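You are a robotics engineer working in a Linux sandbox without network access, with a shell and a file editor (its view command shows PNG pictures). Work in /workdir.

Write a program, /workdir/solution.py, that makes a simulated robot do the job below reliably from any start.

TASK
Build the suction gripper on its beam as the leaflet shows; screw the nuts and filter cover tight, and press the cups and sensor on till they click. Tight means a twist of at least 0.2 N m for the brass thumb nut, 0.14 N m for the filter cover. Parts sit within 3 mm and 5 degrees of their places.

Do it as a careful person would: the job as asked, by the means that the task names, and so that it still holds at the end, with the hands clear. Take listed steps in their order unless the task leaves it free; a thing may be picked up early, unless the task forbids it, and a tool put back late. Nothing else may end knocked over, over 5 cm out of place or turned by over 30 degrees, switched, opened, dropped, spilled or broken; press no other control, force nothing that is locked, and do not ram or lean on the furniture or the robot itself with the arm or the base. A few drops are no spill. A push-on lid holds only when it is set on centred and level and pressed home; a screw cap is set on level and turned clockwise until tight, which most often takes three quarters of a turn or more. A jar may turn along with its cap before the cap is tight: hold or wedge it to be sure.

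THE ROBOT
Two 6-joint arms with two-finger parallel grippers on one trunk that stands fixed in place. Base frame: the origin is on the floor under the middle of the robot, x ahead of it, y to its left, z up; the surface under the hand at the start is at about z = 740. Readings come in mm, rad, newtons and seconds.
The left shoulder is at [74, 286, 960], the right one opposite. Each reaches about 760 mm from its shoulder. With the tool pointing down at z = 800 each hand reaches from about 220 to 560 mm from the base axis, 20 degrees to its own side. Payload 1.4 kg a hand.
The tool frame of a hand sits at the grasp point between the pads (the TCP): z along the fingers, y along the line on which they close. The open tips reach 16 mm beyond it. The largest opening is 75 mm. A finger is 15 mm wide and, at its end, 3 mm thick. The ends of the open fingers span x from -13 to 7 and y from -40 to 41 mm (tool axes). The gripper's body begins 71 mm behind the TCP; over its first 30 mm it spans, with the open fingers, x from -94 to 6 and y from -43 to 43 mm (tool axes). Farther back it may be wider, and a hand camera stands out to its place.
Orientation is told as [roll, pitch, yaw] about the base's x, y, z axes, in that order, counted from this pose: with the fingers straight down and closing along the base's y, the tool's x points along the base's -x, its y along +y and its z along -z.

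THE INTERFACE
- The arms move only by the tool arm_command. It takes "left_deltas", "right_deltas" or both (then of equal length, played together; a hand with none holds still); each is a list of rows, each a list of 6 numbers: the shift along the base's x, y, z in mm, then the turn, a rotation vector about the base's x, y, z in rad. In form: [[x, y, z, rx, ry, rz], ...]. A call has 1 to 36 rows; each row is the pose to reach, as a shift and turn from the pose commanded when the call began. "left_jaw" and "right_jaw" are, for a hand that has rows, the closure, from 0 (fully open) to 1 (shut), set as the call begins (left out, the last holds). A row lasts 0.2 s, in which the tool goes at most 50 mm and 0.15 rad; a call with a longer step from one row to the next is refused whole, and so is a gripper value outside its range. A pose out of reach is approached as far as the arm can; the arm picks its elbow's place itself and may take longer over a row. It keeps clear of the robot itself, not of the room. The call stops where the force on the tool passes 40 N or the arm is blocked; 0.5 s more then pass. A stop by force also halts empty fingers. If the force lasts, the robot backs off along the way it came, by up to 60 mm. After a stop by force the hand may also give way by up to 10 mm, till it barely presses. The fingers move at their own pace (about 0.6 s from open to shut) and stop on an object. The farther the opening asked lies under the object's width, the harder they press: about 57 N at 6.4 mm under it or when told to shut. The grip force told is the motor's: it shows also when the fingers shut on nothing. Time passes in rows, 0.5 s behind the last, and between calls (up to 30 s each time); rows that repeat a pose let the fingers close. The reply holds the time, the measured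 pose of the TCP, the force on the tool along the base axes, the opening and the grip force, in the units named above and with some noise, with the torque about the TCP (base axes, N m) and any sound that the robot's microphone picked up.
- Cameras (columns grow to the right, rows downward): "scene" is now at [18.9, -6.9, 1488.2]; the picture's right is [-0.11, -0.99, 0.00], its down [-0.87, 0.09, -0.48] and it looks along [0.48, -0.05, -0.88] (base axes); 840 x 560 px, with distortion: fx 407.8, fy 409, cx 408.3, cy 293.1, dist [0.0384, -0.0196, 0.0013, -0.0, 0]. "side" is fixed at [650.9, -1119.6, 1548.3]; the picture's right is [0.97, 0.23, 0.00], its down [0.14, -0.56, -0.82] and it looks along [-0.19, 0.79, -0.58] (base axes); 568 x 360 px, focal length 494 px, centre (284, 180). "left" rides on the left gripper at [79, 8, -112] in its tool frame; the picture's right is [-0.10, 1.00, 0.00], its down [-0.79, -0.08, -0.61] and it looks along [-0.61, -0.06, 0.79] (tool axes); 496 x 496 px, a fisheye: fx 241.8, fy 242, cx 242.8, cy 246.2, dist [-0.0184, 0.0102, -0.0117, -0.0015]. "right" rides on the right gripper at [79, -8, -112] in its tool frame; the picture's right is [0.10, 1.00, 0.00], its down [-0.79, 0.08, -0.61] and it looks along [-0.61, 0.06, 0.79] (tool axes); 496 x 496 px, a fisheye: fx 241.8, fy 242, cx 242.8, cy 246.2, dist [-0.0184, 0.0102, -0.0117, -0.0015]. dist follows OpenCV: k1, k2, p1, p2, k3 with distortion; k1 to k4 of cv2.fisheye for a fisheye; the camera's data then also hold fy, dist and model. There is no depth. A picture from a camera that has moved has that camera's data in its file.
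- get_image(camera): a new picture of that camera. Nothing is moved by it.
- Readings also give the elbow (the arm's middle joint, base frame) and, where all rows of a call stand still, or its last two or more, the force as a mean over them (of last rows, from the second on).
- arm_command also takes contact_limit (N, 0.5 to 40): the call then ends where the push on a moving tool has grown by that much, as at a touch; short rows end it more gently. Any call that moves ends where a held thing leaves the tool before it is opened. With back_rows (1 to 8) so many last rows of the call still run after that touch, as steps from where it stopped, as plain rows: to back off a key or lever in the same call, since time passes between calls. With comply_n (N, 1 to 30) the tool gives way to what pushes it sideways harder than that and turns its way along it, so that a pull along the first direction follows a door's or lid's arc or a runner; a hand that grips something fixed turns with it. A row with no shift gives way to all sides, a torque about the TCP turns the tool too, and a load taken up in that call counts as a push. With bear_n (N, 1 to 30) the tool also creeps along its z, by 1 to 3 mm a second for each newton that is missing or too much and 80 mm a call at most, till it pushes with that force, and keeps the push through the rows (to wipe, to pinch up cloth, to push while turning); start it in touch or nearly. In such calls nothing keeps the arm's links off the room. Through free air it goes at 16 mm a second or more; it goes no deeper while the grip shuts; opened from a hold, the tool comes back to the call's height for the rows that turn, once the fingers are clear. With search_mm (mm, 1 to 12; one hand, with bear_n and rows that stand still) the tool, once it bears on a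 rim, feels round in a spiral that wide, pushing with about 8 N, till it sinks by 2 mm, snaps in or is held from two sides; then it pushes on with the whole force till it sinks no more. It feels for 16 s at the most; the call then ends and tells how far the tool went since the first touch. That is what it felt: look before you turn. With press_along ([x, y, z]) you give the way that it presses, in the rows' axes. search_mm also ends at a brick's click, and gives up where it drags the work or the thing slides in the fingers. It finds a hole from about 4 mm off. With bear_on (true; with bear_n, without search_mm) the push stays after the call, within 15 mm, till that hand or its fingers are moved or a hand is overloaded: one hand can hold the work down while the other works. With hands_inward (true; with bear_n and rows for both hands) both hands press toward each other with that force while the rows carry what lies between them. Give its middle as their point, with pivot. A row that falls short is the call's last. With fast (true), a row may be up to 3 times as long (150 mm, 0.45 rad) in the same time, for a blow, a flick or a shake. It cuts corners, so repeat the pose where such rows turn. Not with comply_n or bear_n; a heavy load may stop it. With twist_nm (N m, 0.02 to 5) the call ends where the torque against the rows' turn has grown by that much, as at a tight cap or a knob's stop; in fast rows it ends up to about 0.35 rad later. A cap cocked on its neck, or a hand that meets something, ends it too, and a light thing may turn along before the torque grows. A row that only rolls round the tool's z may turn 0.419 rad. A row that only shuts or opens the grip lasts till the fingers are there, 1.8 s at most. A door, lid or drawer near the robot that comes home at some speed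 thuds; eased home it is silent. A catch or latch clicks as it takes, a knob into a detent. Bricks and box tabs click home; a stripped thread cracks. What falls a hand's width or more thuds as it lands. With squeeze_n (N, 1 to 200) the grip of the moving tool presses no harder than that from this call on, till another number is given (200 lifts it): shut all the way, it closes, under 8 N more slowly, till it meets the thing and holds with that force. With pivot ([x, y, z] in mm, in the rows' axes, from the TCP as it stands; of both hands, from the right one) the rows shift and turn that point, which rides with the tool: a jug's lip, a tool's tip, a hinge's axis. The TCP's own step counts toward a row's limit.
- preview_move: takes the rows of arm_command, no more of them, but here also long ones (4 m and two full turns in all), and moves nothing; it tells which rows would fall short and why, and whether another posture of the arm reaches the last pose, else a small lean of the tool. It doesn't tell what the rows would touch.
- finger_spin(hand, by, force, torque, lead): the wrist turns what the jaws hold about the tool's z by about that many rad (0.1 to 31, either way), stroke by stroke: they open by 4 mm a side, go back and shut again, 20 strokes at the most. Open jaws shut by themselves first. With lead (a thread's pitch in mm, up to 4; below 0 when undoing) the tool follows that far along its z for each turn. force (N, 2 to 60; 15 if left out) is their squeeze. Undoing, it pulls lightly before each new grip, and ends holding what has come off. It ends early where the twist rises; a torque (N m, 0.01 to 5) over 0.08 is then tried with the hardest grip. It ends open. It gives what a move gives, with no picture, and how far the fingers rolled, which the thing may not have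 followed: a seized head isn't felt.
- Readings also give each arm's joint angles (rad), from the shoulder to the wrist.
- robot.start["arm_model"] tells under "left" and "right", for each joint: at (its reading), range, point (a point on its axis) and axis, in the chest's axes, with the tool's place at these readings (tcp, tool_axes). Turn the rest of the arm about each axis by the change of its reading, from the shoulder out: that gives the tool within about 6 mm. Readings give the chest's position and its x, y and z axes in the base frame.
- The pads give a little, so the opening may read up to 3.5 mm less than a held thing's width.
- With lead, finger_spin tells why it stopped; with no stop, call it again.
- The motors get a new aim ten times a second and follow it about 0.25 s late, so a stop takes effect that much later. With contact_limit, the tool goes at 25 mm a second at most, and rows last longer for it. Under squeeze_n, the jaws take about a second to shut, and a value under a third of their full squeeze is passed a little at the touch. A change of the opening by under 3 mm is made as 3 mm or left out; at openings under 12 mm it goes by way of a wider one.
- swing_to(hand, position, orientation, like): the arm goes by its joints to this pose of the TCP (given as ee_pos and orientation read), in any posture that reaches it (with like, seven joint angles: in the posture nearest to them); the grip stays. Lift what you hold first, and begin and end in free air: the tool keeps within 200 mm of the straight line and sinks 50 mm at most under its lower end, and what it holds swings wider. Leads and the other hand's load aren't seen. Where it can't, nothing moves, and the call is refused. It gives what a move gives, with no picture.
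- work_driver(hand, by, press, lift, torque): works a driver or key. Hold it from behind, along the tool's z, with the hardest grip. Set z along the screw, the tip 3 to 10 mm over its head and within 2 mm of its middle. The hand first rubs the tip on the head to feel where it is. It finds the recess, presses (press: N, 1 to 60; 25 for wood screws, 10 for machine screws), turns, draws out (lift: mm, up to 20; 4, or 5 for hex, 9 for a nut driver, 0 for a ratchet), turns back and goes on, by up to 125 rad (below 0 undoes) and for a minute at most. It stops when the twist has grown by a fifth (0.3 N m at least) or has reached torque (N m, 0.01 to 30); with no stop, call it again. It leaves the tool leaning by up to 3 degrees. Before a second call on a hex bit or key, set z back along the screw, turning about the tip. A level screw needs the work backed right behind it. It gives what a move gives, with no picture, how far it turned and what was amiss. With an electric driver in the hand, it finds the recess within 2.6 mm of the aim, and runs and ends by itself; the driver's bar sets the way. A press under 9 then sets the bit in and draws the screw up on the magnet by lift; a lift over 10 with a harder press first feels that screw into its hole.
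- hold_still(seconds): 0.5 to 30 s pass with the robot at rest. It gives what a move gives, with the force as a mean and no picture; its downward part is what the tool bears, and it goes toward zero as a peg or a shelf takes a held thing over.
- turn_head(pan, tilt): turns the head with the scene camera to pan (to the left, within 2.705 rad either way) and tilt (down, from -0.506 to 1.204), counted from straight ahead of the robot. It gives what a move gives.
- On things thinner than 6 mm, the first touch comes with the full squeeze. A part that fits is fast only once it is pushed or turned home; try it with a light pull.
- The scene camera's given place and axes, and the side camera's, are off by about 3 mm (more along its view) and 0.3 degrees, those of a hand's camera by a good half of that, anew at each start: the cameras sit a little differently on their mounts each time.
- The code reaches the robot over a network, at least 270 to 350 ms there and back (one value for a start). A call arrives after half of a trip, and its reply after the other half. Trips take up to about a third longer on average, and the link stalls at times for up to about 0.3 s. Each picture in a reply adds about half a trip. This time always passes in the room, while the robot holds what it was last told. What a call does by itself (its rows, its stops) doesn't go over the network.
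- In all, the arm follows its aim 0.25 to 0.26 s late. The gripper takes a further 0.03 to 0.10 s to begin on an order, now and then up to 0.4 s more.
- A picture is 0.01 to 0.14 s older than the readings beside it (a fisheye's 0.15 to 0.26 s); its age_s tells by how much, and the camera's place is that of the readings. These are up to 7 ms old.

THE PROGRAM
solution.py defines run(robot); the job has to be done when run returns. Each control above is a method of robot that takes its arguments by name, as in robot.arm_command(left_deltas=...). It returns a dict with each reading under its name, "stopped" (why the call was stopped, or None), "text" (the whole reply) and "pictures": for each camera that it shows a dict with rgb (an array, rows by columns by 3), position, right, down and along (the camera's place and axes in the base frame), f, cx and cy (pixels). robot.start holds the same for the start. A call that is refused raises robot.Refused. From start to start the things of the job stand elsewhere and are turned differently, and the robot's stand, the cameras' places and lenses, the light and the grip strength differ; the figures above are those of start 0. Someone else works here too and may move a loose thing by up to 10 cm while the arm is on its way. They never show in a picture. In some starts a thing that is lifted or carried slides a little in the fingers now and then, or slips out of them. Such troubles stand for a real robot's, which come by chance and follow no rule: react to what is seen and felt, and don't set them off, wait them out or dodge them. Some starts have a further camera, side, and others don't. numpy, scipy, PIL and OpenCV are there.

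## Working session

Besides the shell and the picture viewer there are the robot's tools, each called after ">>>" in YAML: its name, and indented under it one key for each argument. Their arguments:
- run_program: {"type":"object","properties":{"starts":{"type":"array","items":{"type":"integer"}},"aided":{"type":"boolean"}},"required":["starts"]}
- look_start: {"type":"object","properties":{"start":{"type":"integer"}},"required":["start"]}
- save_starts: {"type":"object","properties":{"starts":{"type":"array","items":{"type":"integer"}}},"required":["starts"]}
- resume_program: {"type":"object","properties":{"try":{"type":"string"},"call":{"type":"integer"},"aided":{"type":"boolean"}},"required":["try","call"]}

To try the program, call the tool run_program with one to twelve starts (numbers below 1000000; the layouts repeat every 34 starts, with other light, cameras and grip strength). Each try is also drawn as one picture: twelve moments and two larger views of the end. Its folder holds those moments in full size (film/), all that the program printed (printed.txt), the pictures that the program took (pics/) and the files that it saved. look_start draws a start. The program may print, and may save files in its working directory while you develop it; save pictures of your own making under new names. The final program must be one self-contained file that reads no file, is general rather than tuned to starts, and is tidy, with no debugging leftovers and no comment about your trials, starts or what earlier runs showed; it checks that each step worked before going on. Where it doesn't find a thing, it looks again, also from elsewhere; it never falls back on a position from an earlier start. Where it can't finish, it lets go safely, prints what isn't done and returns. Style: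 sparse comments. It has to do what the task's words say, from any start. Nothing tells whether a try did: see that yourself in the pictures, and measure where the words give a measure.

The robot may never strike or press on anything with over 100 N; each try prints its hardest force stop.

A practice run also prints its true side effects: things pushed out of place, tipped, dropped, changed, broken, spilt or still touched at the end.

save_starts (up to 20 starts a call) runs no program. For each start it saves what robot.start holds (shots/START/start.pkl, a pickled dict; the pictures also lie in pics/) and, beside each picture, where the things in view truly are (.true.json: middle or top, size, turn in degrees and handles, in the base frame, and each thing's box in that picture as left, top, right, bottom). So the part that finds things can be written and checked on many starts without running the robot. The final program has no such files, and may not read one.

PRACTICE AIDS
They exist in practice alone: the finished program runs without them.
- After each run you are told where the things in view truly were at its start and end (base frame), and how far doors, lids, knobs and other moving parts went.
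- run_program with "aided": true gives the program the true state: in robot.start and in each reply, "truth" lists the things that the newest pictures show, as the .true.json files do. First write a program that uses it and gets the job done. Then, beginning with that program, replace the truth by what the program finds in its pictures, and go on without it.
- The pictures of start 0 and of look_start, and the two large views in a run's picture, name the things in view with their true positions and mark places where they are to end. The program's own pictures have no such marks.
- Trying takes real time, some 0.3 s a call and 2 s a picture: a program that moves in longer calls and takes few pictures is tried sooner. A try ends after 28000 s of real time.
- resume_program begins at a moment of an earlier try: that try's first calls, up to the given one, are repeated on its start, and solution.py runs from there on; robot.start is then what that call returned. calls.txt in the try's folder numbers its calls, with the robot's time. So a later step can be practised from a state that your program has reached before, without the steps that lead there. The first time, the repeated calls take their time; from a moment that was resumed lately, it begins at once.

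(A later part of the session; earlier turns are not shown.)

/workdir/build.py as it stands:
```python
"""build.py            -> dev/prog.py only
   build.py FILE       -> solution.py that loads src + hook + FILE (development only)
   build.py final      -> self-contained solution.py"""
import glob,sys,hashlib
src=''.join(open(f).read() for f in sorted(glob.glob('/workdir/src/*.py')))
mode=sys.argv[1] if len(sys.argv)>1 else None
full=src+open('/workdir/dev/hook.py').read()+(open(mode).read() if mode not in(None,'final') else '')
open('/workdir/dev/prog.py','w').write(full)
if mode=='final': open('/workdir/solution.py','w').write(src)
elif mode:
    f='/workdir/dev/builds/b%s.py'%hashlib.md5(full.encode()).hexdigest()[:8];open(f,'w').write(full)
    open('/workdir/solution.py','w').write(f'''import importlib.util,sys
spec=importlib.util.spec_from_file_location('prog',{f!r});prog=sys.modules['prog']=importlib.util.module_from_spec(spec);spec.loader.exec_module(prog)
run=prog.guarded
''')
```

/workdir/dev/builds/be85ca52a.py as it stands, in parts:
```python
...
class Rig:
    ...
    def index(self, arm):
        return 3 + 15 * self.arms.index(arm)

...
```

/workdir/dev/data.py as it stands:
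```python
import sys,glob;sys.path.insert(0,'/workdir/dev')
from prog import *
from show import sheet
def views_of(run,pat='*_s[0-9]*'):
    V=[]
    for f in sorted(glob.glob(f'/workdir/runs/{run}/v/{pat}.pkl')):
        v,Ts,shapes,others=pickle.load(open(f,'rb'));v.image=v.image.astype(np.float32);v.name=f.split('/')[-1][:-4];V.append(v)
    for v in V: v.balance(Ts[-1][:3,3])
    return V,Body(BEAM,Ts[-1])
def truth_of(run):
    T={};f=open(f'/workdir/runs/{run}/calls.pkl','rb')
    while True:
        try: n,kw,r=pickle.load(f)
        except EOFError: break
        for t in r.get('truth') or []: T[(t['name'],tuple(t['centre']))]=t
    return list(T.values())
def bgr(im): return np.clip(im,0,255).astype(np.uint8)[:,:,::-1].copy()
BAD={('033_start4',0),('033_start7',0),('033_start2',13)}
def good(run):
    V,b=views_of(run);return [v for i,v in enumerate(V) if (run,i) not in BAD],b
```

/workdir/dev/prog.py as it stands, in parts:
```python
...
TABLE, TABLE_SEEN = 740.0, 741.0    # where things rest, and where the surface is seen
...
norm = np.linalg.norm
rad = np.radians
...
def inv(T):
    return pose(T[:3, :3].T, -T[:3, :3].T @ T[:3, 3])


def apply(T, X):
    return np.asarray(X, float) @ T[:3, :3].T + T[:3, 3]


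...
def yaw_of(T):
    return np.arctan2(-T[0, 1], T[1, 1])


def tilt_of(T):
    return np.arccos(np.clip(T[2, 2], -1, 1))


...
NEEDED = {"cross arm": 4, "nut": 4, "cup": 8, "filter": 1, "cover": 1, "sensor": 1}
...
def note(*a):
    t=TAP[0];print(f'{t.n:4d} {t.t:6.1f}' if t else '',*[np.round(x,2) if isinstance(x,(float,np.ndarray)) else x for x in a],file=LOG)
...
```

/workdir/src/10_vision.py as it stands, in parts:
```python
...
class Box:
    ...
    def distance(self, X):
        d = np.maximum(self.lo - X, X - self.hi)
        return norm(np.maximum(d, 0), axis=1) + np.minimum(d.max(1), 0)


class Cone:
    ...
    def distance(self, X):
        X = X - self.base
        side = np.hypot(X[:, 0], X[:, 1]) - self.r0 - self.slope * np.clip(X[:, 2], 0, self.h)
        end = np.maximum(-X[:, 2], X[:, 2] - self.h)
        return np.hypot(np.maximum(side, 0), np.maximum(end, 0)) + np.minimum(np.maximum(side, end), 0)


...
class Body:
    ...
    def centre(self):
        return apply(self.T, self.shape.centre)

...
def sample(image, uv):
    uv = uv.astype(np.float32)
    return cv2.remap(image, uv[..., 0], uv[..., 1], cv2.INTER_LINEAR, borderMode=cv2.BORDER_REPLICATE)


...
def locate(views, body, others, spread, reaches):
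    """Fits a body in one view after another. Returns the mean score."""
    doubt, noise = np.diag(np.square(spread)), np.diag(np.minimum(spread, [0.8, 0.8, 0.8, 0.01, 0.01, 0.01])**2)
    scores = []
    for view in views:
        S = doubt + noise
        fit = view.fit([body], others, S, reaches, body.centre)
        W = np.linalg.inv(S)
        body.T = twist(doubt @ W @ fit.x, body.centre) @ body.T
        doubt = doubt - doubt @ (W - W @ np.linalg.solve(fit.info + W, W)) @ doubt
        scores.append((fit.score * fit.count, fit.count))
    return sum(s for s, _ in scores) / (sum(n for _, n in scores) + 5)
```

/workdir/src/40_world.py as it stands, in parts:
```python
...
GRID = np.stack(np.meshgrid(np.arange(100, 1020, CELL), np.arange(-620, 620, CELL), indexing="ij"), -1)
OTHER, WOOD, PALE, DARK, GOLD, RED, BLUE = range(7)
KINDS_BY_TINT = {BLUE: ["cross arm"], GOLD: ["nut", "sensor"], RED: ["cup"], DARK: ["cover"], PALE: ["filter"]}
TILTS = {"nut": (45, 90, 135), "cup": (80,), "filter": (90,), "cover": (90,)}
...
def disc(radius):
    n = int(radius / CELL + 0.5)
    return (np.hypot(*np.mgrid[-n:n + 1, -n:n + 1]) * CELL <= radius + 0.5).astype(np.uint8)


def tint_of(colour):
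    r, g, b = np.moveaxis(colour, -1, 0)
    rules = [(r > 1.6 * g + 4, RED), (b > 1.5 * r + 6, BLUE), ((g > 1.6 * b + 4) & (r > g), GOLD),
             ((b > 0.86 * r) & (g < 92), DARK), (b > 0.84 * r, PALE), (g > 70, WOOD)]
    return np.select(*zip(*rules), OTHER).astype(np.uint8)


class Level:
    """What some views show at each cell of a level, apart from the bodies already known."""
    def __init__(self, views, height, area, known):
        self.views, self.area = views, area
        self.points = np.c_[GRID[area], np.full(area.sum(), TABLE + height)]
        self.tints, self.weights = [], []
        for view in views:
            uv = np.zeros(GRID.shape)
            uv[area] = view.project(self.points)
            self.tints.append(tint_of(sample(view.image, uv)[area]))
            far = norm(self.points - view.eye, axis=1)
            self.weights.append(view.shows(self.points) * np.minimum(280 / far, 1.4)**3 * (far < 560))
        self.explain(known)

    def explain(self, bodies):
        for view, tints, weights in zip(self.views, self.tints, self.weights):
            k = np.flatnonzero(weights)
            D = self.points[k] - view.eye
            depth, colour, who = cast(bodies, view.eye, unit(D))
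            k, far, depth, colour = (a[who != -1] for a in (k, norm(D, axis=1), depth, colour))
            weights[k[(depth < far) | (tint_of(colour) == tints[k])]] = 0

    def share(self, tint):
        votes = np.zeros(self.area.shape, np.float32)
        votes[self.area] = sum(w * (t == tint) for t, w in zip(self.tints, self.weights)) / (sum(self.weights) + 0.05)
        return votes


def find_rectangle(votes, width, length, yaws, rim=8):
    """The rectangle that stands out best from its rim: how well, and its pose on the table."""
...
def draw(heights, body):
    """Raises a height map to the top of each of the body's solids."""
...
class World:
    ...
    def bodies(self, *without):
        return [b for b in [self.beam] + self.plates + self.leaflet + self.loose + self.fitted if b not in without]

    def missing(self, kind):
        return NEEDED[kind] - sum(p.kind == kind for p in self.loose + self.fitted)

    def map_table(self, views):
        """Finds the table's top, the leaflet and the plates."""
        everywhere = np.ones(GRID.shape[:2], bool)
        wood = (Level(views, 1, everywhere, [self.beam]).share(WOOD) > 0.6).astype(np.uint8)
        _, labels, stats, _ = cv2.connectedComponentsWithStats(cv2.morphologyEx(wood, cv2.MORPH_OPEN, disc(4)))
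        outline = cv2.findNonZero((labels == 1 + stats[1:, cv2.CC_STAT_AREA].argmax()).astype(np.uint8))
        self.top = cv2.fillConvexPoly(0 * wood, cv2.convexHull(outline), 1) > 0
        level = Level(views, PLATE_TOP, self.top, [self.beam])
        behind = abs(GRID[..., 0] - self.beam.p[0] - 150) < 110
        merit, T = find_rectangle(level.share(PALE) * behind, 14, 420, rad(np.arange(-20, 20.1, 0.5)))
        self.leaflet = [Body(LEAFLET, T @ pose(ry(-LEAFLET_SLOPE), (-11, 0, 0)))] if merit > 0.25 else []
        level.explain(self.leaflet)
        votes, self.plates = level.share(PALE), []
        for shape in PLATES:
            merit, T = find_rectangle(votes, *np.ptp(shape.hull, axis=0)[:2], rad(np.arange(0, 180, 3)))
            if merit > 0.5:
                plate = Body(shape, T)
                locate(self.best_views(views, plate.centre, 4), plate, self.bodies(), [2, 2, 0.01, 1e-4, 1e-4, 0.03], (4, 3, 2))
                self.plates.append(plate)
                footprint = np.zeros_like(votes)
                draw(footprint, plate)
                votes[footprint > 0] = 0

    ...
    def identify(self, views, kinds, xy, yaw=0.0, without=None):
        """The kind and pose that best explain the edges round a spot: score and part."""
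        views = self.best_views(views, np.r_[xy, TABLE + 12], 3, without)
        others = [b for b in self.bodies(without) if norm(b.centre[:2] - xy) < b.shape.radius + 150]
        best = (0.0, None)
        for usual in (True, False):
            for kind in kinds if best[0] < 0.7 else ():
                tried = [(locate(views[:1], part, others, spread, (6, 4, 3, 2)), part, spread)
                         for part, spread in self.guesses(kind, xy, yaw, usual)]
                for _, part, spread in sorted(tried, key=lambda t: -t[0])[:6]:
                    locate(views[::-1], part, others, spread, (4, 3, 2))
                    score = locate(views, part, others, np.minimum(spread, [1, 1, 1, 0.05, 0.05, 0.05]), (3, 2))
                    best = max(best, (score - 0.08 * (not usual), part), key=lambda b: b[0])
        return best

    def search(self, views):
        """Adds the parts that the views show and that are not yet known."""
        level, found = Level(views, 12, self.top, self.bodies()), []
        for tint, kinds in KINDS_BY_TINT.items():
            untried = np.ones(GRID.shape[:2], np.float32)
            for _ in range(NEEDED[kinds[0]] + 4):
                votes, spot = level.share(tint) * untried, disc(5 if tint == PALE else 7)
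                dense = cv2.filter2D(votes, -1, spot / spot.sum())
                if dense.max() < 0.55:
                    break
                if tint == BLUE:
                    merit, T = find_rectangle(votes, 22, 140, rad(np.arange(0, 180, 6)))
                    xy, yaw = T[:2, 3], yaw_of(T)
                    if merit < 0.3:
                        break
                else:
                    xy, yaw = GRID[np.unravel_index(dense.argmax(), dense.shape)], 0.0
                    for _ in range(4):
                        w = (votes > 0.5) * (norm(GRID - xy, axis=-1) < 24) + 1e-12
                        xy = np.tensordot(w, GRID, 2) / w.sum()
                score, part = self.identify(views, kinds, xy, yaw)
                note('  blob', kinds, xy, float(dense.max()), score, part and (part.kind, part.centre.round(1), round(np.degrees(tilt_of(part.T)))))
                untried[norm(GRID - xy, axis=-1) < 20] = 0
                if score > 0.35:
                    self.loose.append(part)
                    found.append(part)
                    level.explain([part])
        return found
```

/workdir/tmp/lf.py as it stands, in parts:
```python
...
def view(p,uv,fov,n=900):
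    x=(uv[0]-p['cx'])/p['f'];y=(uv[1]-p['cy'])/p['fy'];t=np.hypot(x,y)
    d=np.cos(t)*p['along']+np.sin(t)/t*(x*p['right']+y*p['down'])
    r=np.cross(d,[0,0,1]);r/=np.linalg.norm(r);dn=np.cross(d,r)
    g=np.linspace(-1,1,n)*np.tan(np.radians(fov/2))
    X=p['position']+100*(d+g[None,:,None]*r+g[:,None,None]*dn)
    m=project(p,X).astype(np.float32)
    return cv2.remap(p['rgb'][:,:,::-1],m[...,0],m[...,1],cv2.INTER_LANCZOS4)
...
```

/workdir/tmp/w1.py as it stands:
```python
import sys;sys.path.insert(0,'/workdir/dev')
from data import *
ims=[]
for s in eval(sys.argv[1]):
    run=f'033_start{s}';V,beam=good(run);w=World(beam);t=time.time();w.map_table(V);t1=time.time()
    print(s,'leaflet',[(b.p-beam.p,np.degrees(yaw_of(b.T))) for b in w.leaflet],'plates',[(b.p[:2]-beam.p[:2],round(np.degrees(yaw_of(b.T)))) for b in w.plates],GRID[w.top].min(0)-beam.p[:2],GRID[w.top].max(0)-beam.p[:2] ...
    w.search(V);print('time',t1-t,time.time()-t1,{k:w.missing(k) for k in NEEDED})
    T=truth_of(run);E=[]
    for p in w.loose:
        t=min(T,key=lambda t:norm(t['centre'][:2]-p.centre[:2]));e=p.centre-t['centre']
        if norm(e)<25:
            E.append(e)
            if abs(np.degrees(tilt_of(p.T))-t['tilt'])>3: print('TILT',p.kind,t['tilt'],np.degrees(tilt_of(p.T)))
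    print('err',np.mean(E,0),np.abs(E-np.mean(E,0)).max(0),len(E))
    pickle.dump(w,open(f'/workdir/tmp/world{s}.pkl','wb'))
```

View /workdir/tmp/a.png

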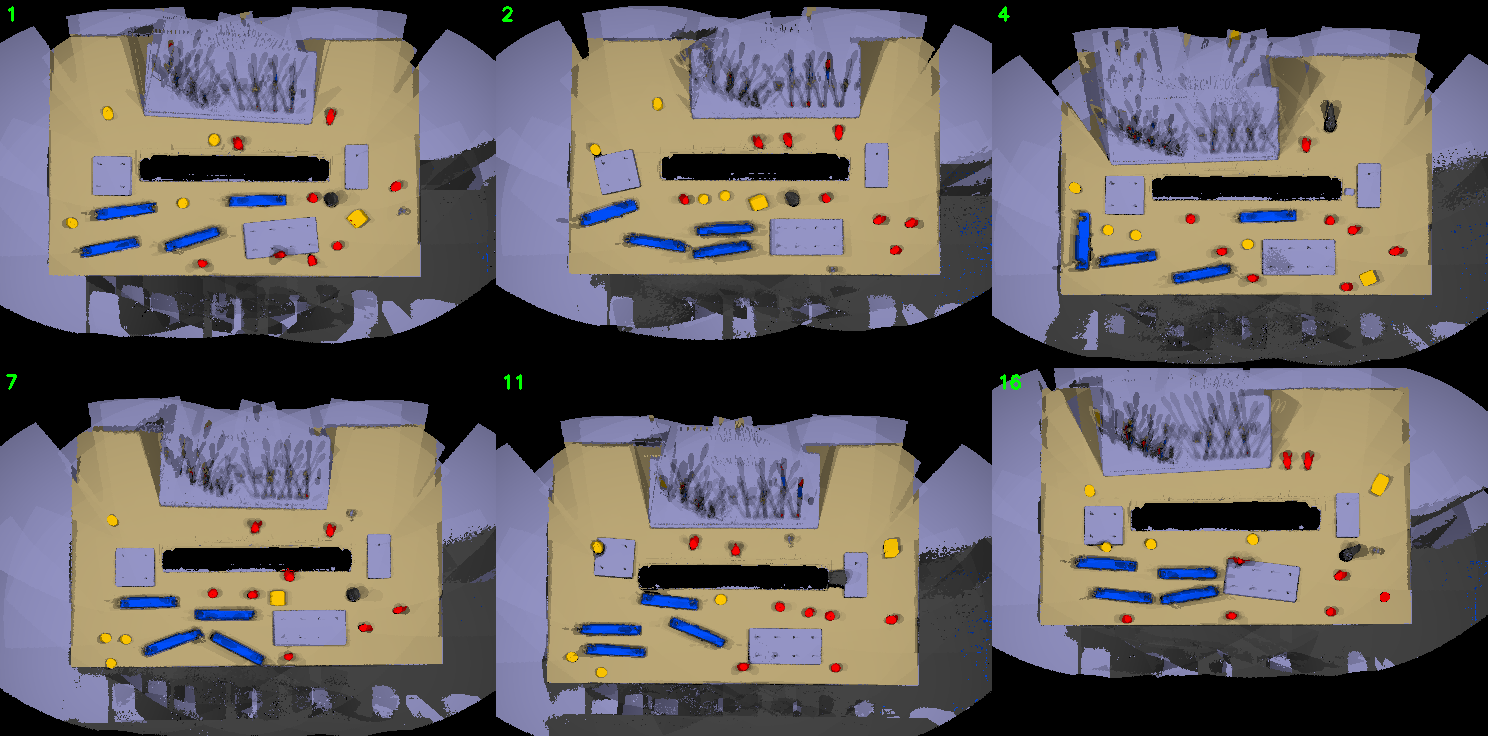

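```bash
cd /workdir && python3 - <<'EOF'
p='src/40_world.py';s=open(p).read()
s=s.replace('OTHER, WOOD, PALE, DARK, GOLD, RED, BLUE = range(7)','OTHER, WOOD, GREY, GOLD, RED, BLUE = range(6)')
s=s.replace('DARK: ["cover"], PALE: ["filter"]}','GREY: ["cover", "filter"]}')
s=s.replace('''             ((b > 0.86 * r) & (g < 92), DARK), (b > 0.84 * r, PALE), (g > 70, WOOD)]''','''             (b > 0.84 * r, GREY), (g > 70, WOOD)]''')
s=s.replace('level.share(PALE)','level.share(GREY)')
s=s.replace('''        self.tints, self.weights = [], []
''','''        self.tints, self.greens, self.weights = [], [], []
''')
s=s.replace('''            self.tints.append(tint_of(sample(view.image, uv)[area]))
''','''            colour = sample(view.image, uv)[area]
            self.tints.append(tint_of(colour))
            self.greens.append(colour[:, 1].copy())
''')
s=s.replace('''        for view, tints, weights in zip(self.views, self.tints, self.weights):''','''        for view, tints, greens, weights in zip(self.views, self.tints, self.greens, self.weights):''')
s=s.replace('''            weights[k[(depth < far) | (tint_of(colour) == tints[k])]] = 0
''','''            alike = (tints[k] != GREY) | ((greens[k] > 0.58 * colour[:, 1]) & (greens[k] < 1.25 * colour[:, 1]))
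            weights[k[(depth < far) | ((tint_of(colour) == tints[k]) & alike)]] = 0
''')
a=s.index('    def search(self, views):')
s=s[:a]+'''    def search(self, views):
        """Adds the parts that the views show and that are not yet known."""
        area = (cv2.erode(self.top.astype(np.uint8), disc(4)) > 0) & (GRID[..., 0] < 860)
        level, found = Level(views, 12, area, self.bodies()), []
        for tint in KINDS_BY_TINT:
            found += self.search_level(level, tint)
        if len(views) > 1 and (self.missing("filter") or self.missing("cover")):
            found += self.search_level(Level(views, 22, area, self.bodies()), GREY)
        return found

    def search_level(self, level, tint):
        kinds, found = KINDS_BY_TINT[tint], []
        untried, spot = np.ones(GRID.shape[:2], np.float32), disc(7)
        for _ in range(NEEDED[kinds[0]] + 5):
            votes = level.share(tint) * untried
            dense = cv2.filter2D(votes, -1, spot / spot.sum())
            if dense.max() < (0.45 if tint == GREY else 0.55):
                break
            if tint == BLUE:
                merit, T = find_rectangle(votes, 22, 140, rad(np.arange(0, 180, 6)))
                xy, yaw = T[:2, 3], yaw_of(T)
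                if merit < 0.3:
                    break
            else:
                xy, yaw = GRID[np.unravel_index(dense.argmax(), dense.shape)], 0.0
                for _ in range(4):
                    w = (votes > 0.6 * dense.max()) * (norm(GRID - xy, axis=-1) < 24) + 1e-12
                    xy = np.tensordot(w, GRID, 2) / w.sum()
            score, part = self.identify(level.views, kinds, xy, yaw)
            note('  blob', kinds, xy, float(dense.max()), score, part and (part.kind, part.centre.round(1), round(np.degrees(tilt_of(part.T)))))
            untried[norm(GRID - xy, axis=-1) < 20] = 0
            if score > 0.35:
                self.loose.append(part)
                found.append(part)
                level.explain([part])
        return found
'''
open(p,'w').write(s)
EOF
python3 build.py; python3 tmp/w1.py "[1,2,4,7,11,16]" | grep -v -E "\['(cup|cross arm)'\].* 0\.[6-9][0-9]? \(.*, 0\)"
```

```text
1 leaflet [(array([120.46,  15.83,   0.  ]), np.float64(-3.0000000000000004))] plates [(array([-167.47, -116.02]), 6), (array([-14.48, 307.06]), 0), (array([   8.79, -305.59]), 90)] [-266.05 -467.25] [351.45 467.75]
   blob ['nut', 'sensor'] [509.78 161.44] 0.99 0.6 ('nut', array([510.2, 159.5, 747.1]), 0)
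   blob ['nut', 'sensor'] [ 471.75 -273.02] 0.98 0.77 ('sensor', array([ 470.8, -273.5,  749. ]), 90)
   blob ['nut', 'sensor'] [460.21 435.93] 0.97 0.78 ('nut', array([459.6, 433.8, 754.2]), 138)
   blob ['nut', 'sensor'] [730.58 347.69] 0.97 0.84 ('nut', array([733.5, 348.1, 747.1]), 0)
   blob ['nut', 'sensor'] [665.82  84.05] 0.97 0.84 ('nut', array([667.4,  83.1, 747.1]), 0)
   blob ['cup'] [658.07  23.18] 0.99 0.59 ('cup', array([654.4,  24.5, 751.5]), 0)
   blob ['cup'] [ 367.17 -160.81] 0.97 0.79 ('cup', array([ 368.1, -161. ,  751.6]), 83)
   blob ['cover', 'filter'] [ 782.97 -154.74] 0.94 0.0 None
   blob ['cover', 'filter'] [ 747.87 -159.12] 0.93 0.0 None
   blob ['cover', 'filter'] [ 572.4  -153.27] 0.91 0.47 ('cover', array([ 574. , -154.8,  756. ]), 89)
   blob ['cover', 'filter'] [ 838.79 -155.21] 0.89 0.0 None
   blob ['cover', 'filter'] [ 810.52 -155.19] 0.88 0.02 ('filter', array([ 810.6, -159.4,  747.8]), 91)
   blob ['cover', 'filter'] [574.46 224.46] 0.86 0.0 None
   blob ['cover', 'filter'] [ 518.59 -212.28] 0.99 0.8 ('cover', array([ 516.4, -212.3,  757.7]), 0)
   blob ['cover', 'filter'] [569.15 -34.19] 0.93 0.27 ('filter', array([573.1, -34. , 748.3]), 90)
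   blob ['cover', 'filter'] [ 775.75 -159.56] 0.93 0.08 ('cover', array([ 775.3, -158. ,  757.7]), 0)
   blob ['cover', 'filter'] [568.82 224.62] 0.93 0.18 ('filter', array([571.4, 224.4, 751. ]), 0)
   blob ['cover', 'filter'] [ 560.  -427.5] 0.92 0.07 ('filter', array([ 560.9, -425.3,  751. ]), 0)
   blob ['cover', 'filter'] [ 601.07 -427.86] 0.92 0.08 ('filter', array([ 600.1, -426. ,  751. ]), 0)
time 3.5086073875427246 14.129308938980103 {'cross arm': 0, 'nut': 0, 'cup': 0, 'filter': 1, 'cover': -1, 'sensor': 0}
TILT nut 0 137.9798691359928
err [0.16 5.52 0.94] [2.08 2.32 6.31] 15
2 leaflet [(array([124.66, -54.6 ,   0.  ]), np.float64(0.5))] plates [(array([-168.67, -129.65]), 0), (array([ -7.68, 344.14]), 13), (array([   9.24, -305.13]), 90)] [-264.34 -467.01] [340.66 467.99]
   blob ['cross arm'] [392.5  55. ] 0.98 0.48 ('cross arm', array([393.7,  54.2, 763.5]), 0)
   blob ['cross arm'] [445.  45.] 0.97 0.44 ('cross arm', array([444.8,  40.5, 763.5]), 0)
   blob ['nut', 'sensor'] [519.32 100.49] 0.99 0.58 ('nut', array([519.7, 100. , 747.1]), 0)
   blob ['nut', 'sensor'] [528.03  46.56] 0.99 0.58 ('nut', array([528.1,  46.6, 747.1]), 0)
   blob ['nut', 'sensor'] [511.11 -38.81] 0.99 0.6 ('sensor', array([511.1, -38.8, 749. ]), 90)
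   blob ['nut', 'sensor'] [642.32 368.73] 0.98 0.59 ('nut', array([639. , 367.2, 751.1]), 85)
   blob ['nut', 'sensor'] [752.47 213.65] 0.96 0.65 ('nut', array([756.9, 212.5, 747.1]), 0)
   blob ['cup'] [661.22 -38.72] 0.97 0.58 ('cup', array([658.2, -39.4, 751.5]), 0)
   blob ['cup'] [ 392.54 -376.64] 0.96 0.43 ('cup', array([ 391.1, -380. ,  751.5]), 0)
   blob ['cover', 'filter'] [ 521.82 -122.7 ] 0.98 0.85 ('cover', array([ 518.6, -123.9,  757.7]), 0)
   blob ['cover', 'filter'] [789.87 117.46] 0.94 0.18 ('cover', array([791.8, 123.5, 755.4]), 93)
   blob ['cover', 'filter'] [576.66 159.97] 0.93 0.37 ('cover', array([578.7, 160.8, 756.1]), 91)
   blob ['cover', 'filter'] [828.07 110.91] 0.92 0.09 ('cover', array([828.2, 111.2, 757.7]), 0)
   blob ['cover', 'filter'] [850.94 113.23] 0.88 0.08 ('cover', array([847.4, 103.9, 757.7]), 0)
   blob ['cover', 'filter'] [ 839.17 -284.94] 0.83 0.0 None
   blob ['cover', 'filter'] [781.57 123.84] 0.94 0.1 ('filter', array([779. , 118.3, 751.1]), 0)
   blob ['cover', 'filter'] [820.7  116.86] 0.93 0.1 ('cover', array([819.9, 114.5, 757.7]), 0)
   blob ['cover', 'filter'] [570.95 -91.17] 0.92 0.24 ('filter', array([576. , -91.7, 748. ]), 90)
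   blob ['cover', 'filter'] [ 552.24 -487.4 ] 0.92 0.12 ('cover', array([ 547.7, -500.3,  757.4]), 93)
   blob ['cover', 'filter'] [ 593.26 -487.99] 0.92 0.08 ('filter', array([ 595.9, -483.2,  751. ]), 0)
   blob ['cover', 'filter'] [608.13 430.22] 0.92 0.05 ('filter', array([607.7, 436.5, 749. ]), 90)
time 3.3199706077575684 18.987869024276733 {'cross arm': 0, 'nut': 0, 'cup': 0, 'filter': 1, 'cover': -1, 'sensor': 0}
TILT nut 90 84.9875393424261
err [ 3.42 -6.15  0.32] [4.51 5.34 1.25] 15
4 leaflet [(array([ 62.89, 130.35,   0.  ]), np.float64(2.0))] plates [(array([-169.3 , -130.14]), 0), (array([-14.98, 305.36]), 0), (array([   9.17, -305.5 ]), 90)] [-263.62 -466.77] [348.88 468.23]
   blob ['nut', 'sensor'] [407.58 -20.17] 0.99 0.76 ('nut', array([408. , -20.7, 747.1]), 0)
   blob ['nut', 'sensor'] [430.06 258.46] 0.99 0.9 ('nut', array([430.6, 258.9, 747.1]), 0)
   blob ['nut', 'sensor'] [442.99 327.99] 0.97 0.89 ('nut', array([443.4, 327.8, 747.1]), 0)
   blob ['nut', 'sensor'] [547.42 409.67] 0.97 0.73 ('nut', array([548.1, 410.4, 747.1]), 0)
   blob ['nut', 'sensor'] [ 323.   -321.75] 0.96 0.75 ('sensor', array([ 322.9, -322.3,  749. ]), 90)
   blob ['cover', 'filter'] [ 537.33 -272.73] 0.98 0.36 ('filter', array([ 538.2, -274.6,  748. ]), 92)
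   blob ['cover', 'filter'] [677.96 -82.9 ] 0.94 0.21 ('cover', array([672.7, -84.3, 755. ]), 94)
   blob ['cover', 'filter'] [527.08 178.1 ] 0.94 0.0 None
   blob ['cover', 'filter'] [732.46 -75.8 ] 0.93 0.05 ('filter', array([731.6, -75.6, 751. ]), 0)
   blob ['cover', 'filter'] [ 524.64 -207.89] 0.93 0.51 ('cover', array([ 527.1, -210.6,  756.2]), 89)
   blob ['cover', 'filter'] [773.21 -74.97] 0.93 0.16 ('cover', array([776.5, -75.9, 756.3]), 87)
time 3.065502166748047 7.891360521316528 {'cross arm': 0, 'nut': 0, 'cup': 0, 'filter': 0, 'cover': 0, 'sensor': 0}
err [3.   4.85 0.36] [1.6  1.53 0.4 ] 16
7 leaflet [(array([128.93,  34.39,   0.  ]), np.float64(-1.5000000000000002))] plates [(array([-167.25, -131.59]), 0), (array([-16.87, 305.25]), 0), (array([  11.18, -305.17]), 90)] [-265.07 -465.9 ] [349.93 469.1 ]
   blob ['cross arm'] [335.  182.5] 0.99 0.58 ('cross arm', array([333. , 188.4, 763.5]), 0)
   blob ['cross arm'] [317.5  25. ] 0.99 0.59 ('cross arm', array([316.8,  24.1, 763.5]), 0)
   blob ['nut', 'sensor'] [442.67 -76.1 ] 0.99 0.74 ('sensor', array([442.5, -76. , 749. ]), 90)
   blob ['nut', 'sensor'] [340.27 302.44] 0.98 0.75 ('nut', array([340. , 303.2, 747.1]), 0)
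   blob ['nut', 'sensor'] [343.41 351.97] 0.98 0.61 ('nut', array([343.1, 353.3, 747.1]), 0)
   blob ['nut', 'sensor'] [282.61 339.44] 0.97 0.62 ('nut', array([279.9, 340. , 747.1]), 0)
   blob ['nut', 'sensor'] [634.7  335.53] 0.97 0.56 ('nut', array([636.9, 337.2, 747.1]), 0)
   blob ['cover', 'filter'] [ 720.8  -193.67] 0.94 0.0 None
   blob ['cover', 'filter'] [ 451.38 -264.72] 0.93 0.8 ('cover', array([ 449.5, -266.7,  757.7]), 0)
   blob ['cover', 'filter'] [ 517.08 -143.46] 0.91 0.0 None
   blob ['cover', 'filter'] [ 517.17 -212.03] 0.9 0.3 ('cover', array([ 520.2, -213.7,  756.2]), 90)
   blob ['cover', 'filter'] [515.53 168.2 ] 0.88 0.38 ('cover', array([519.2, 170. , 756.1]), 90)
   blob ['cover', 'filter'] [ 763.7  -192.45] 0.87 0.03 ('cover', array([ 764. , -192.4,  757.7]), 0)
   blob ['cover', 'filter'] [ 717.87 -197.16] 0.93 0.0 None
   blob ['cover', 'filter'] [498.1 437.9] 0.92 0.06 ('filter', array([495.7, 436. , 751. ]), 0)
   blob ['cover', 'filter'] [554.51 437.61] 0.91 0.05 ('filter', array([553.4, 436. , 751. ]), 0)
   blob ['cover', 'filter'] [ 512.77 -200.83] 0.91 0.17 ('filter', array([ 518.3, -202.6,  748.3]), 90)
   blob ['cover', 'filter'] [513.8  -85.76] 0.91 0.11 ('filter', array([515.5, -87. , 751. ]), 0)
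   blob ['cover', 'filter'] [526.05 437.66] 0.88 0.04 ('filter', array([526. , 440.5, 749.1]), 89)
time 3.392115354537964 16.033806562423706 {'cross arm': 0, 'nut': 0, 'cup': 0, 'filter': 1, 'cover': -1, 'sensor': 0}
err [-5.59 -1.57  0.39] [4.06 3.3  0.31] 15
11 leaflet [(array([119.74,  -2.55,   0.  ]), np.float64(-0.5))] plates [(array([-171.87, -129.54]), 1), (array([ 50.87, 297.01]), 86), (array([   7.54, -306.12]), 90)] [-266.76 -465.14] [350.74 469.86]
   blob ['nut', 'sensor'] [438.93  57.61] 0.99 0.85 ('nut', array([439.4,  56.7, 747.1]), 0)
   blob ['nut', 'sensor'] [567.45 362.47] 0.98 0.73 ('nut', array([562.8, 360.6, 755.1]), 0)
   blob ['nut', 'sensor'] [257.68 353.28] 0.97 0.78 ('nut', array([257.3, 354.6, 747.1]), 0)
   blob ['nut', 'sensor'] [295.78 426.52] 0.97 0.77 ('nut', array([295.6, 426.9, 747.1]), 0)
   blob ['nut', 'sensor'] [ 565.41 -367.81] 0.97 0.84 ('sensor', array([ 566.6, -368.4,  749. ]), 90)
   blob ['cover', 'filter'] [ 492.89 -231.74] 0.99 0.59 ('cover', array([ 489.8, -234.1,  755.1]), 90)
   blob ['cover', 'filter'] [ 470.94 -179.68] 0.95 0.41 ('cover', array([ 480.7, -181.7,  757.7]), 180)
   blob ['cover', 'filter'] [470.32 231.21] 0.95 0.13 ('filter', array([475.4, 231.8, 748.5]), 90)
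   blob ['cover', 'filter'] [474.35 192.1 ] 0.94 0.41 ('cover', array([477.4, 191.7, 756.1]), 90)
   blob ['cover', 'filter'] [ 471.94 -144.15] 0.94 0.47 ('cover', array([ 475.3, -146.1,  756.1]), 92)
   blob ['cover', 'filter'] [ 830.  -257.5] 0.93 0.08 ('filter', array([ 830.6, -259.1,  751.1]), 0)
   blob ['cover', 'filter'] [471.06 150.67] 0.95 0.21 ('filter', array([474.8, 148.9, 748.2]), 90)
   blob ['cover', 'filter'] [ 820.98 -250.  ] 0.94 0.03 ('filter', array([ 820.4, -250.2,  751. ]), 0)
   blob ['cover', 'filter'] [824.31 292.55] 0.93 0.05 ('cover', array([825. , 290.7, 757.7]), 0)
   blob ['cover', 'filter'] [ 820.9  -288.54] 0.93 0.04 ('filter', array([ 821.1, -289.5,  751.1]), 0)
   blob ['cover', 'filter'] [824.22 331.43] 0.93 0.04 ('filter', array([824.2, 331.8, 751.1]), 0)
   blob ['cover', 'filter'] [ 713.05 -184.73] 0.93 0.14 ('filter', array([ 712.9, -181.3,  748.2]), 90)
time 3.211310625076294 14.808768510818481 {'cross arm': 0, 'nut': 0, 'cup': 0, 'filter': 1, 'cover': -3, 'sensor': 0}
err [ 1.34 -1.7   0.39] [2.73 2.27 0.31] 15
16 leaflet [(array([112.87,  97.56,   0.  ]), np.float64(3.0000000000000004))] plates [(array([-152.12,  -90.31]), 173), (array([-15.96, 305.36]), 0), (array([  10.66, -305.  ]), 90)] [-263.65 -464.37] [341.35 465.63]
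   blob ['nut', 'sensor'] [588.28 -33.97] 0.99 0.73 ('nut', array([589.4, -33.2, 747.1]), 0)
   blob ['nut', 'sensor'] [577.01 220.9 ] 0.99 0.76 ('nut', array([577.6, 221. , 747.1]), 0)
   blob ['nut', 'sensor'] [570.11 333.03] 0.98 0.66 ('nut', array([570.7, 331.6, 751.6]), 45)
   blob ['nut', 'sensor'] [708.57 374.09] 0.98 0.81 ('nut', array([710.7, 374.5, 747.1]), 0)
   blob ['nut', 'sensor'] [ 721.05 -348.56] 0.97 0.8 ('sensor', array([ 724.6, -349.9,  749. ]), 90)
   blob ['cup'] [399.25  18.92] 0.97 0.42 ('cup', array([396.4,  21.9, 751.5]), 0)
   blob ['cup'] [ 445.14 -362.43] 0.93 0.45 ('cup', array([ 441.5, -362.9,  752.8]), 74)
   blob ['cover', 'filter'] [621.21 -90.71] 0.98 0.0 None
   blob ['cover', 'filter'] [622.3 -30.3] 0.95 0.0 None
   blob ['cover', 'filter'] [834.49 -62.7 ] 0.94 0.12 ('cover', array([835.3, -67.4, 755.3]), 91)
   blob ['cover', 'filter'] [803.18 -71.01] 0.93 0.23 ('filter', array([804. , -73.4, 751. ]), 0)
   blob ['cover', 'filter'] [620.   222.81] 0.92 0.42 ('cover', array([622.4, 224.4, 756. ]), 90)
   blob ['cover', 'filter'] [ 622.41 -151.78] 0.92 0.0 None
   blob ['cover', 'filter'] [614.61 -89.01] 0.99 0.1 ('filter', array([617.7, -89.1, 751. ]), 0)
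   blob ['cover', 'filter'] [ 554.66 -273.8 ] 0.98 0.91 ('cover', array([ 552.1, -270.2,  757.7]), 0)
   blob ['cover', 'filter'] [613.82 152.53] 0.98 0.06 ('filter', array([615.7, 156. , 747.6]), 90)
   blob ['cover', 'filter'] [616.49 -31.49] 0.96 0.14 ('filter', array([617.2, -31. , 751.1]), 0)
   blob ['cover', 'filter'] [839.98 -62.2 ] 0.94 0.12 ('cover', array([840.9, -64.8, 757.7]), 0)
   blob ['cover', 'filter'] [806.78 -72.07] 0.94 0.2 ('filter', array([805.5, -75.2, 747.2]), 90)
time 3.37256121635437 15.177611351013184 {'cross arm': 0, 'nut': 0, 'cup': 0, 'filter': 1, 'cover': -1, 'sensor': 0}
TILT cup 0 74.26652488155965
err [-2.44  7.22  0.51] [2.17 3.09 1.26] 15
```

```bash
cd /workdir && python3 - <<'EOF'
p='src/10_vision.py';s=open(p).read()
s=s.replace('np.minimum(spread, [0.8, 0.8, 0.8, 0.01, 0.01, 0.01])','np.minimum(spread, [1.5, 1.5, 1.0, 0.015, 0.015, 0.015])')
open(p,'w').write(s)
p='src/40_world.py';s=open(p).read()
s=s.replace('''        self.explain(known)

''','''        self.doubt = 0.02 + 0.12 * sum(self.weights)
        self.explain(known)

''')
s=s.replace("(sum(self.weights) + 0.05)","(sum(self.weights) + self.doubt)")
s=s.replace('''                    best = max(best, (score - 0.08 * (not usual), part), key=lambda b: b[0])
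        return best
''','''                    score -= 0.1 * (not usual) + 0.06 * max(abs(self.support_gap(part, others)) - 1.5, 0)
                    best = max(best, (score, part), key=lambda b: b[0])
        return best

    @staticmethod
    def support_gap(part, others):
        """How far a part floats over what is under and round it; below 0 where it overlaps."""
        X = apply(part.T, np.vstack([part.shape.hull, part.shape.centre]))
        return min([X[:, 2].min() - TABLE] + [b.shape.distance(apply(inv(b.T), X)).min() for b in others])
''')
s=s.replace('''        area = (cv2.erode(self.top.astype(np.uint8), disc(4)) > 0) & (GRID[..., 0] < 860)
''','''        taken = np.zeros(self.top.shape, np.float32)
        for body in self.leaflet:
            draw(taken, body)
        taken = cv2.dilate(np.maximum(taken, ~self.top), disc(8))
        draw(taken, self.beam)
        area = (taken == 0) & (GRID[..., 0] < min(860, GRID[self.top, 0].max() - 30))
''')
s=s.replace("(0.45 if tint == GREY else 0.55)","(0.4 if tint == GREY else 0.5)")
open(p,'w').write(s)
EOF
python3 build.py; python3 tmp/w1.py "[1,2,4,7,11,16]" | grep -v -E "\['(cup|cross arm|nut', 'sensor)'\].* 0\.[6-9][0-9]? \(.*, 0\)" | grep -v leaflet
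```

```text
   blob ['nut', 'sensor'] [ 471.78 -273.1 ] 0.89 0.78 ('sensor', array([ 470.8, -273.5,  749. ]), 90)
   blob ['cup'] [ 367.17 -160.81] 0.88 0.78 ('cup', array([ 368.1, -161.1,  751.3]), 83)
   blob ['cover', 'filter'] [ 520.3 -209.7] 0.77 0.8 ('cover', array([ 516.4, -212.3,  757.7]), 0)
   blob ['cover', 'filter'] [ 845.14 -411.73] 0.76 0.02 ('filter', array([ 845.7, -411.3,  751.1]), 0)
   blob ['cover', 'filter'] [ 489.53 -383.85] 0.52 0.72 ('filter', array([ 486.9, -376.9,  751. ]), 0)
   blob ['cover', 'filter'] [ 389.52 -148.51] 0.42 0.15 ('filter', array([ 390.7, -147.4,  755.8]), 89)
time 3.434319496154785 9.088686466217041 {'cross arm': 0, 'nut': 0, 'cup': 0, 'filter': 0, 'cover': 0, 'sensor': 0}
err [0.11 5.5  0.41] [1.98 3.36 0.87] 16
   blob ['cross arm'] [392.5  55. ] 0.88 0.48 ('cross arm', array([393.7,  54.2, 763.5]), 0)
   blob ['cross arm'] [445.  45.] 0.87 0.54 ('cross arm', array([444.5,  47.9, 763.5]), 0)
   blob ['nut', 'sensor'] [519.32 100.49] 0.89 0.59 ('nut', array([519.6,  99.9, 747.1]), 0)
   blob ['nut', 'sensor'] [528.03  46.56] 0.89 0.58 ('nut', array([527.9,  46.5, 747.1]), 0)
   blob ['nut', 'sensor'] [511.11 -38.81] 0.89 0.61 ('sensor', array([511. , -38.8, 749. ]), 90)
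   blob ['nut', 'sensor'] [642.32 368.73] 0.88 0.56 ('nut', array([644.2, 369.2, 751.9]), 97)
   blob ['cover', 'filter'] [ 521.82 -122.7 ] 0.87 0.85 ('cover', array([ 518.6, -123.9,  757.7]), 0)
   blob ['cover', 'filter'] [ 344.57 -223.29] 0.56 0.53 ('filter', array([ 345. , -223.9,  751.1]), 0)
   blob ['cover', 'filter'] [466.16 341.28] 0.48 0.05 ('filter', array([468.7, 340.7, 751.1]), 0)
   blob ['cover', 'filter'] [ 396.6  -239.66] 0.44 0.18 ('filter', array([ 393.3, -239.2,  755.9]), 91)
   blob ['cover', 'filter'] [478.13 303.26] 0.43 0.09 ('filter', array([475.8, 303.6, 751. ]), 0)
   blob ['cover', 'filter'] [449.1  -18.15] 0.42 0.16 ('filter', array([446.7, -17.9, 751. ]), 0)
time 3.193753957748413 14.493138790130615 {'cross arm': 0, 'nut': 0, 'cup': 0, 'filter': 0, 'cover': 0, 'sensor': 0}
TILT nut 90 96.83420107105941
err [ 3.72 -5.61  0.36] [5.05 3.69 0.41] 16
   blob ['nut', 'sensor'] [ 323.   -321.75] 0.88 0.76 ('sensor', array([ 322.9, -322.4,  749. ]), 90)
   blob ['cover', 'filter'] [ 536.68 -277.15] 0.88 0.35 ('filter', array([ 537.9, -275.1,  748.2]), 89)
   blob ['cover', 'filter'] [ 722.23 -228.2 ] 0.85 0.8 ('cover', array([ 710.4, -227. ,  757.7]), 0)
   blob ['cover', 'filter'] [ 779.89 -464.39] 0.79 0.06 ('filter', array([ 779.9, -464.6,  751.1]), 0)
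   blob ['cover', 'filter'] [785.55 -81.9 ] 0.78 0.12 ('filter', array([788.4, -83. , 748.3]), 90)
   blob ['cover', 'filter'] [ 817.62 -463.43] 0.59 0.05 ('filter', array([ 816.5, -465.1,  751.1]), 0)
   blob ['cover', 'filter'] [398.26 372.19] 0.47 0.08 ('filter', array([402.2, 371.4, 751.1]), 0)
   blob ['cover', 'filter'] [ 805.69 -458.29] 0.84 0.05 ('filter', array([ 805.9, -458.4,  751.1]), 0)
   blob ['cover', 'filter'] [ 531.09 -277.07] 0.82 0.21 ('filter', array([ 533.3, -274. ,  747.7]), 89)
   blob ['cover', 'filter'] [ 761.86 -455.15] 0.81 0.03 ('filter', array([ 760.6, -456.2,  751. ]), 0)
   blob ['cover', 'filter'] [ 842.38 -452.55] 0.79 0.03 ('filter', array([ 842. , -453. ,  751.1]), 0)
   blob ['cover', 'filter'] [ 852.66 -145.19] 0.75 0.0 ('filter', array([ 852.7, -145. ,  751.1]), 0)
   blob ['cover', 'filter'] [ 853.59 -100.2 ] 0.7 0.02 ('filter', array([ 854.1, -100.4,  751.1]), 0)
time 3.193028688430786 12.052813053131104 {'cross arm': 0, 'nut': 0, 'cup': 0, 'filter': 1, 'cover': 0, 'sensor': 0}
err [3.05 4.82 0.39] [1.67 1.53 0.31] 15
   blob ['nut', 'sensor'] [442.67 -76.1 ] 0.89 0.75 ('sensor', array([442.5, -76. , 749. ]), 90)
   blob ['nut', 'sensor'] [634.7  335.53] 0.88 0.59 ('nut', array([636.8, 337. , 747.1]), 0)
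   blob ['cover', 'filter'] [ 451.38 -264.72] 0.83 0.8 ('cover', array([ 449.5, -266.7,  757.7]), 0)
   blob ['cover', 'filter'] [783.11 426.6 ] 0.81 0.08 ('filter', array([782.5, 430.5, 748.9]), 92)
   blob ['cover', 'filter'] [ 773.44 -470.1 ] 0.75 0.05 ('filter', array([ 774. , -469.9,  751.1]), 0)
   blob ['cover', 'filter'] [ 830.81 -183.9 ] 0.69 0.2 ('filter', array([ 830.3, -184.2,  747.8]), 90)
   blob ['cover', 'filter'] [819.26 424.75] 0.66 0.11 ('filter', array([818.8, 426.1, 751.1]), 0)
   blob ['cover', 'filter'] [ 809.45 -469.7 ] 0.63 0.06 ('filter', array([ 809.7, -470. ,  751.1]), 0)
   blob ['cover', 'filter'] [766.93 419.93] 0.85 0.05 ('filter', array([767.3, 419. , 751. ]), 0)
   blob ['cover', 'filter'] [806.49 418.58] 0.84 0.08 ('filter', array([805.8, 419.6, 751.1]), 0)
   blob ['cover', 'filter'] [ 794.02 -464.97] 0.84 0.04 ('filter', array([ 793.8, -465.4,  751.1]), 0)
   blob ['cover', 'filter'] [ 755.03 -462.52] 0.81 0.03 ('filter', array([ 755.2, -463. ,  751.1]), 0)
   blob ['cover', 'filter'] [841.55 400.13] 0.8 0.08 ('filter', array([841.3, 401.5, 751.1]), 0)
   blob ['cover', 'filter'] [ 831.18 -461.1 ] 0.79 0.03 ('filter', array([ 831. , -461.9,  751.1]), 0)
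time 3.0518152713775635 14.919071435928345 {'cross arm': 0, 'nut': 0, 'cup': 0, 'filter': 1, 'cover': 0, 'sensor': 0}
err [-5.54 -1.57  0.39] [4.03 2.16 0.31] 15
   blob ['nut', 'sensor'] [ 565.41 -367.81] 0.88 0.85 ('sensor', array([ 566.6, -368.5,  749. ]), 90)
   blob ['cover', 'filter'] [635.85   5.  ] 0.89 0.08 ('filter', array([638.3,   7. , 747.1]), 91)
   blob ['cover', 'filter'] [636.28  46.17] 0.89 0.15 ('cover', array([633.5,  51. , 757.7]), 0)
   blob ['cover', 'filter'] [ 492.72 -235.98] 0.89 0.57 ('cover', array([ 489.9, -234.1,  755. ]), 90)
   blob ['cover', 'filter'] [669.64  25.33] 0.89 0.13 ('filter', array([665.1,  21.9, 751. ]), 0)
   blob ['cover', 'filter'] [636.48  92.01] 0.89 0.15 ('filter', array([638.7,  92.7, 751. ]), 0)
   blob ['cover', 'filter'] [636.75 149.44] 0.89 0.1 ('cover', array([635. , 144.9, 757.7]), 0)
   blob ['cover', 'filter'] [626.48   4.69] 0.89 0.08 ('cover', array([626. ,   7.9, 757.7]), 0)
   blob ['cover', 'filter'] [628.59  44.25] 0.89 0.08 ('filter', array([627.3,  44. , 751. ]), 0)
   blob ['cover', 'filter'] [625.31  93.75] 0.89 0.32 ('filter', array([629.2,  90.7, 751. ]), 0)
   blob ['cover', 'filter'] [625.   -37.77] 0.89 0.07 ('filter', array([625.9, -36.4, 751.1]), 0)
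   blob ['cover', 'filter'] [ 622.74 -106.29] 0.89 0.11 ('filter', array([ 620.4, -106. ,  751. ]), 0)
   blob ['cover', 'filter'] [628.62 150.11] 0.89 0.08 ('filter', array([627.1, 147.8, 751. ]), 0)
time 2.9894042015075684 17.882198333740234 {'cross arm': 0, 'nut': 0, 'cup': 0, 'filter': 1, 'cover': 0, 'sensor': 0}
err [ 1.35 -1.74  0.39] [2.74 2.27 0.31] 15
   blob ['nut', 'sensor'] [569.65 332.3 ] 0.89 0.64 ('nut', array([571. , 331.8, 751.2]), 45)
   blob ['nut', 'sensor'] [ 721.05 -348.56] 0.88 0.81 ('sensor', array([ 724.6, -349.8,  749. ]), 90)
   blob ['cover', 'filter'] [ 555.19 -275.59] 0.81 0.92 ('cover', array([ 552.2, -270.2,  757.7]), 0)
   blob ['cover', 'filter'] [ 559.71 -340.25] 0.52 0.74 ('filter', array([ 555. , -332.4,  751. ]), 0)
time 3.174938201904297 7.255906343460083 {'cross arm': 0, 'nut': 0, 'cup': 0, 'filter': 0, 'cover': 0, 'sensor': 0}
err [-2.03  7.02  0.37] [2.63 2.38 0.32] 16
```

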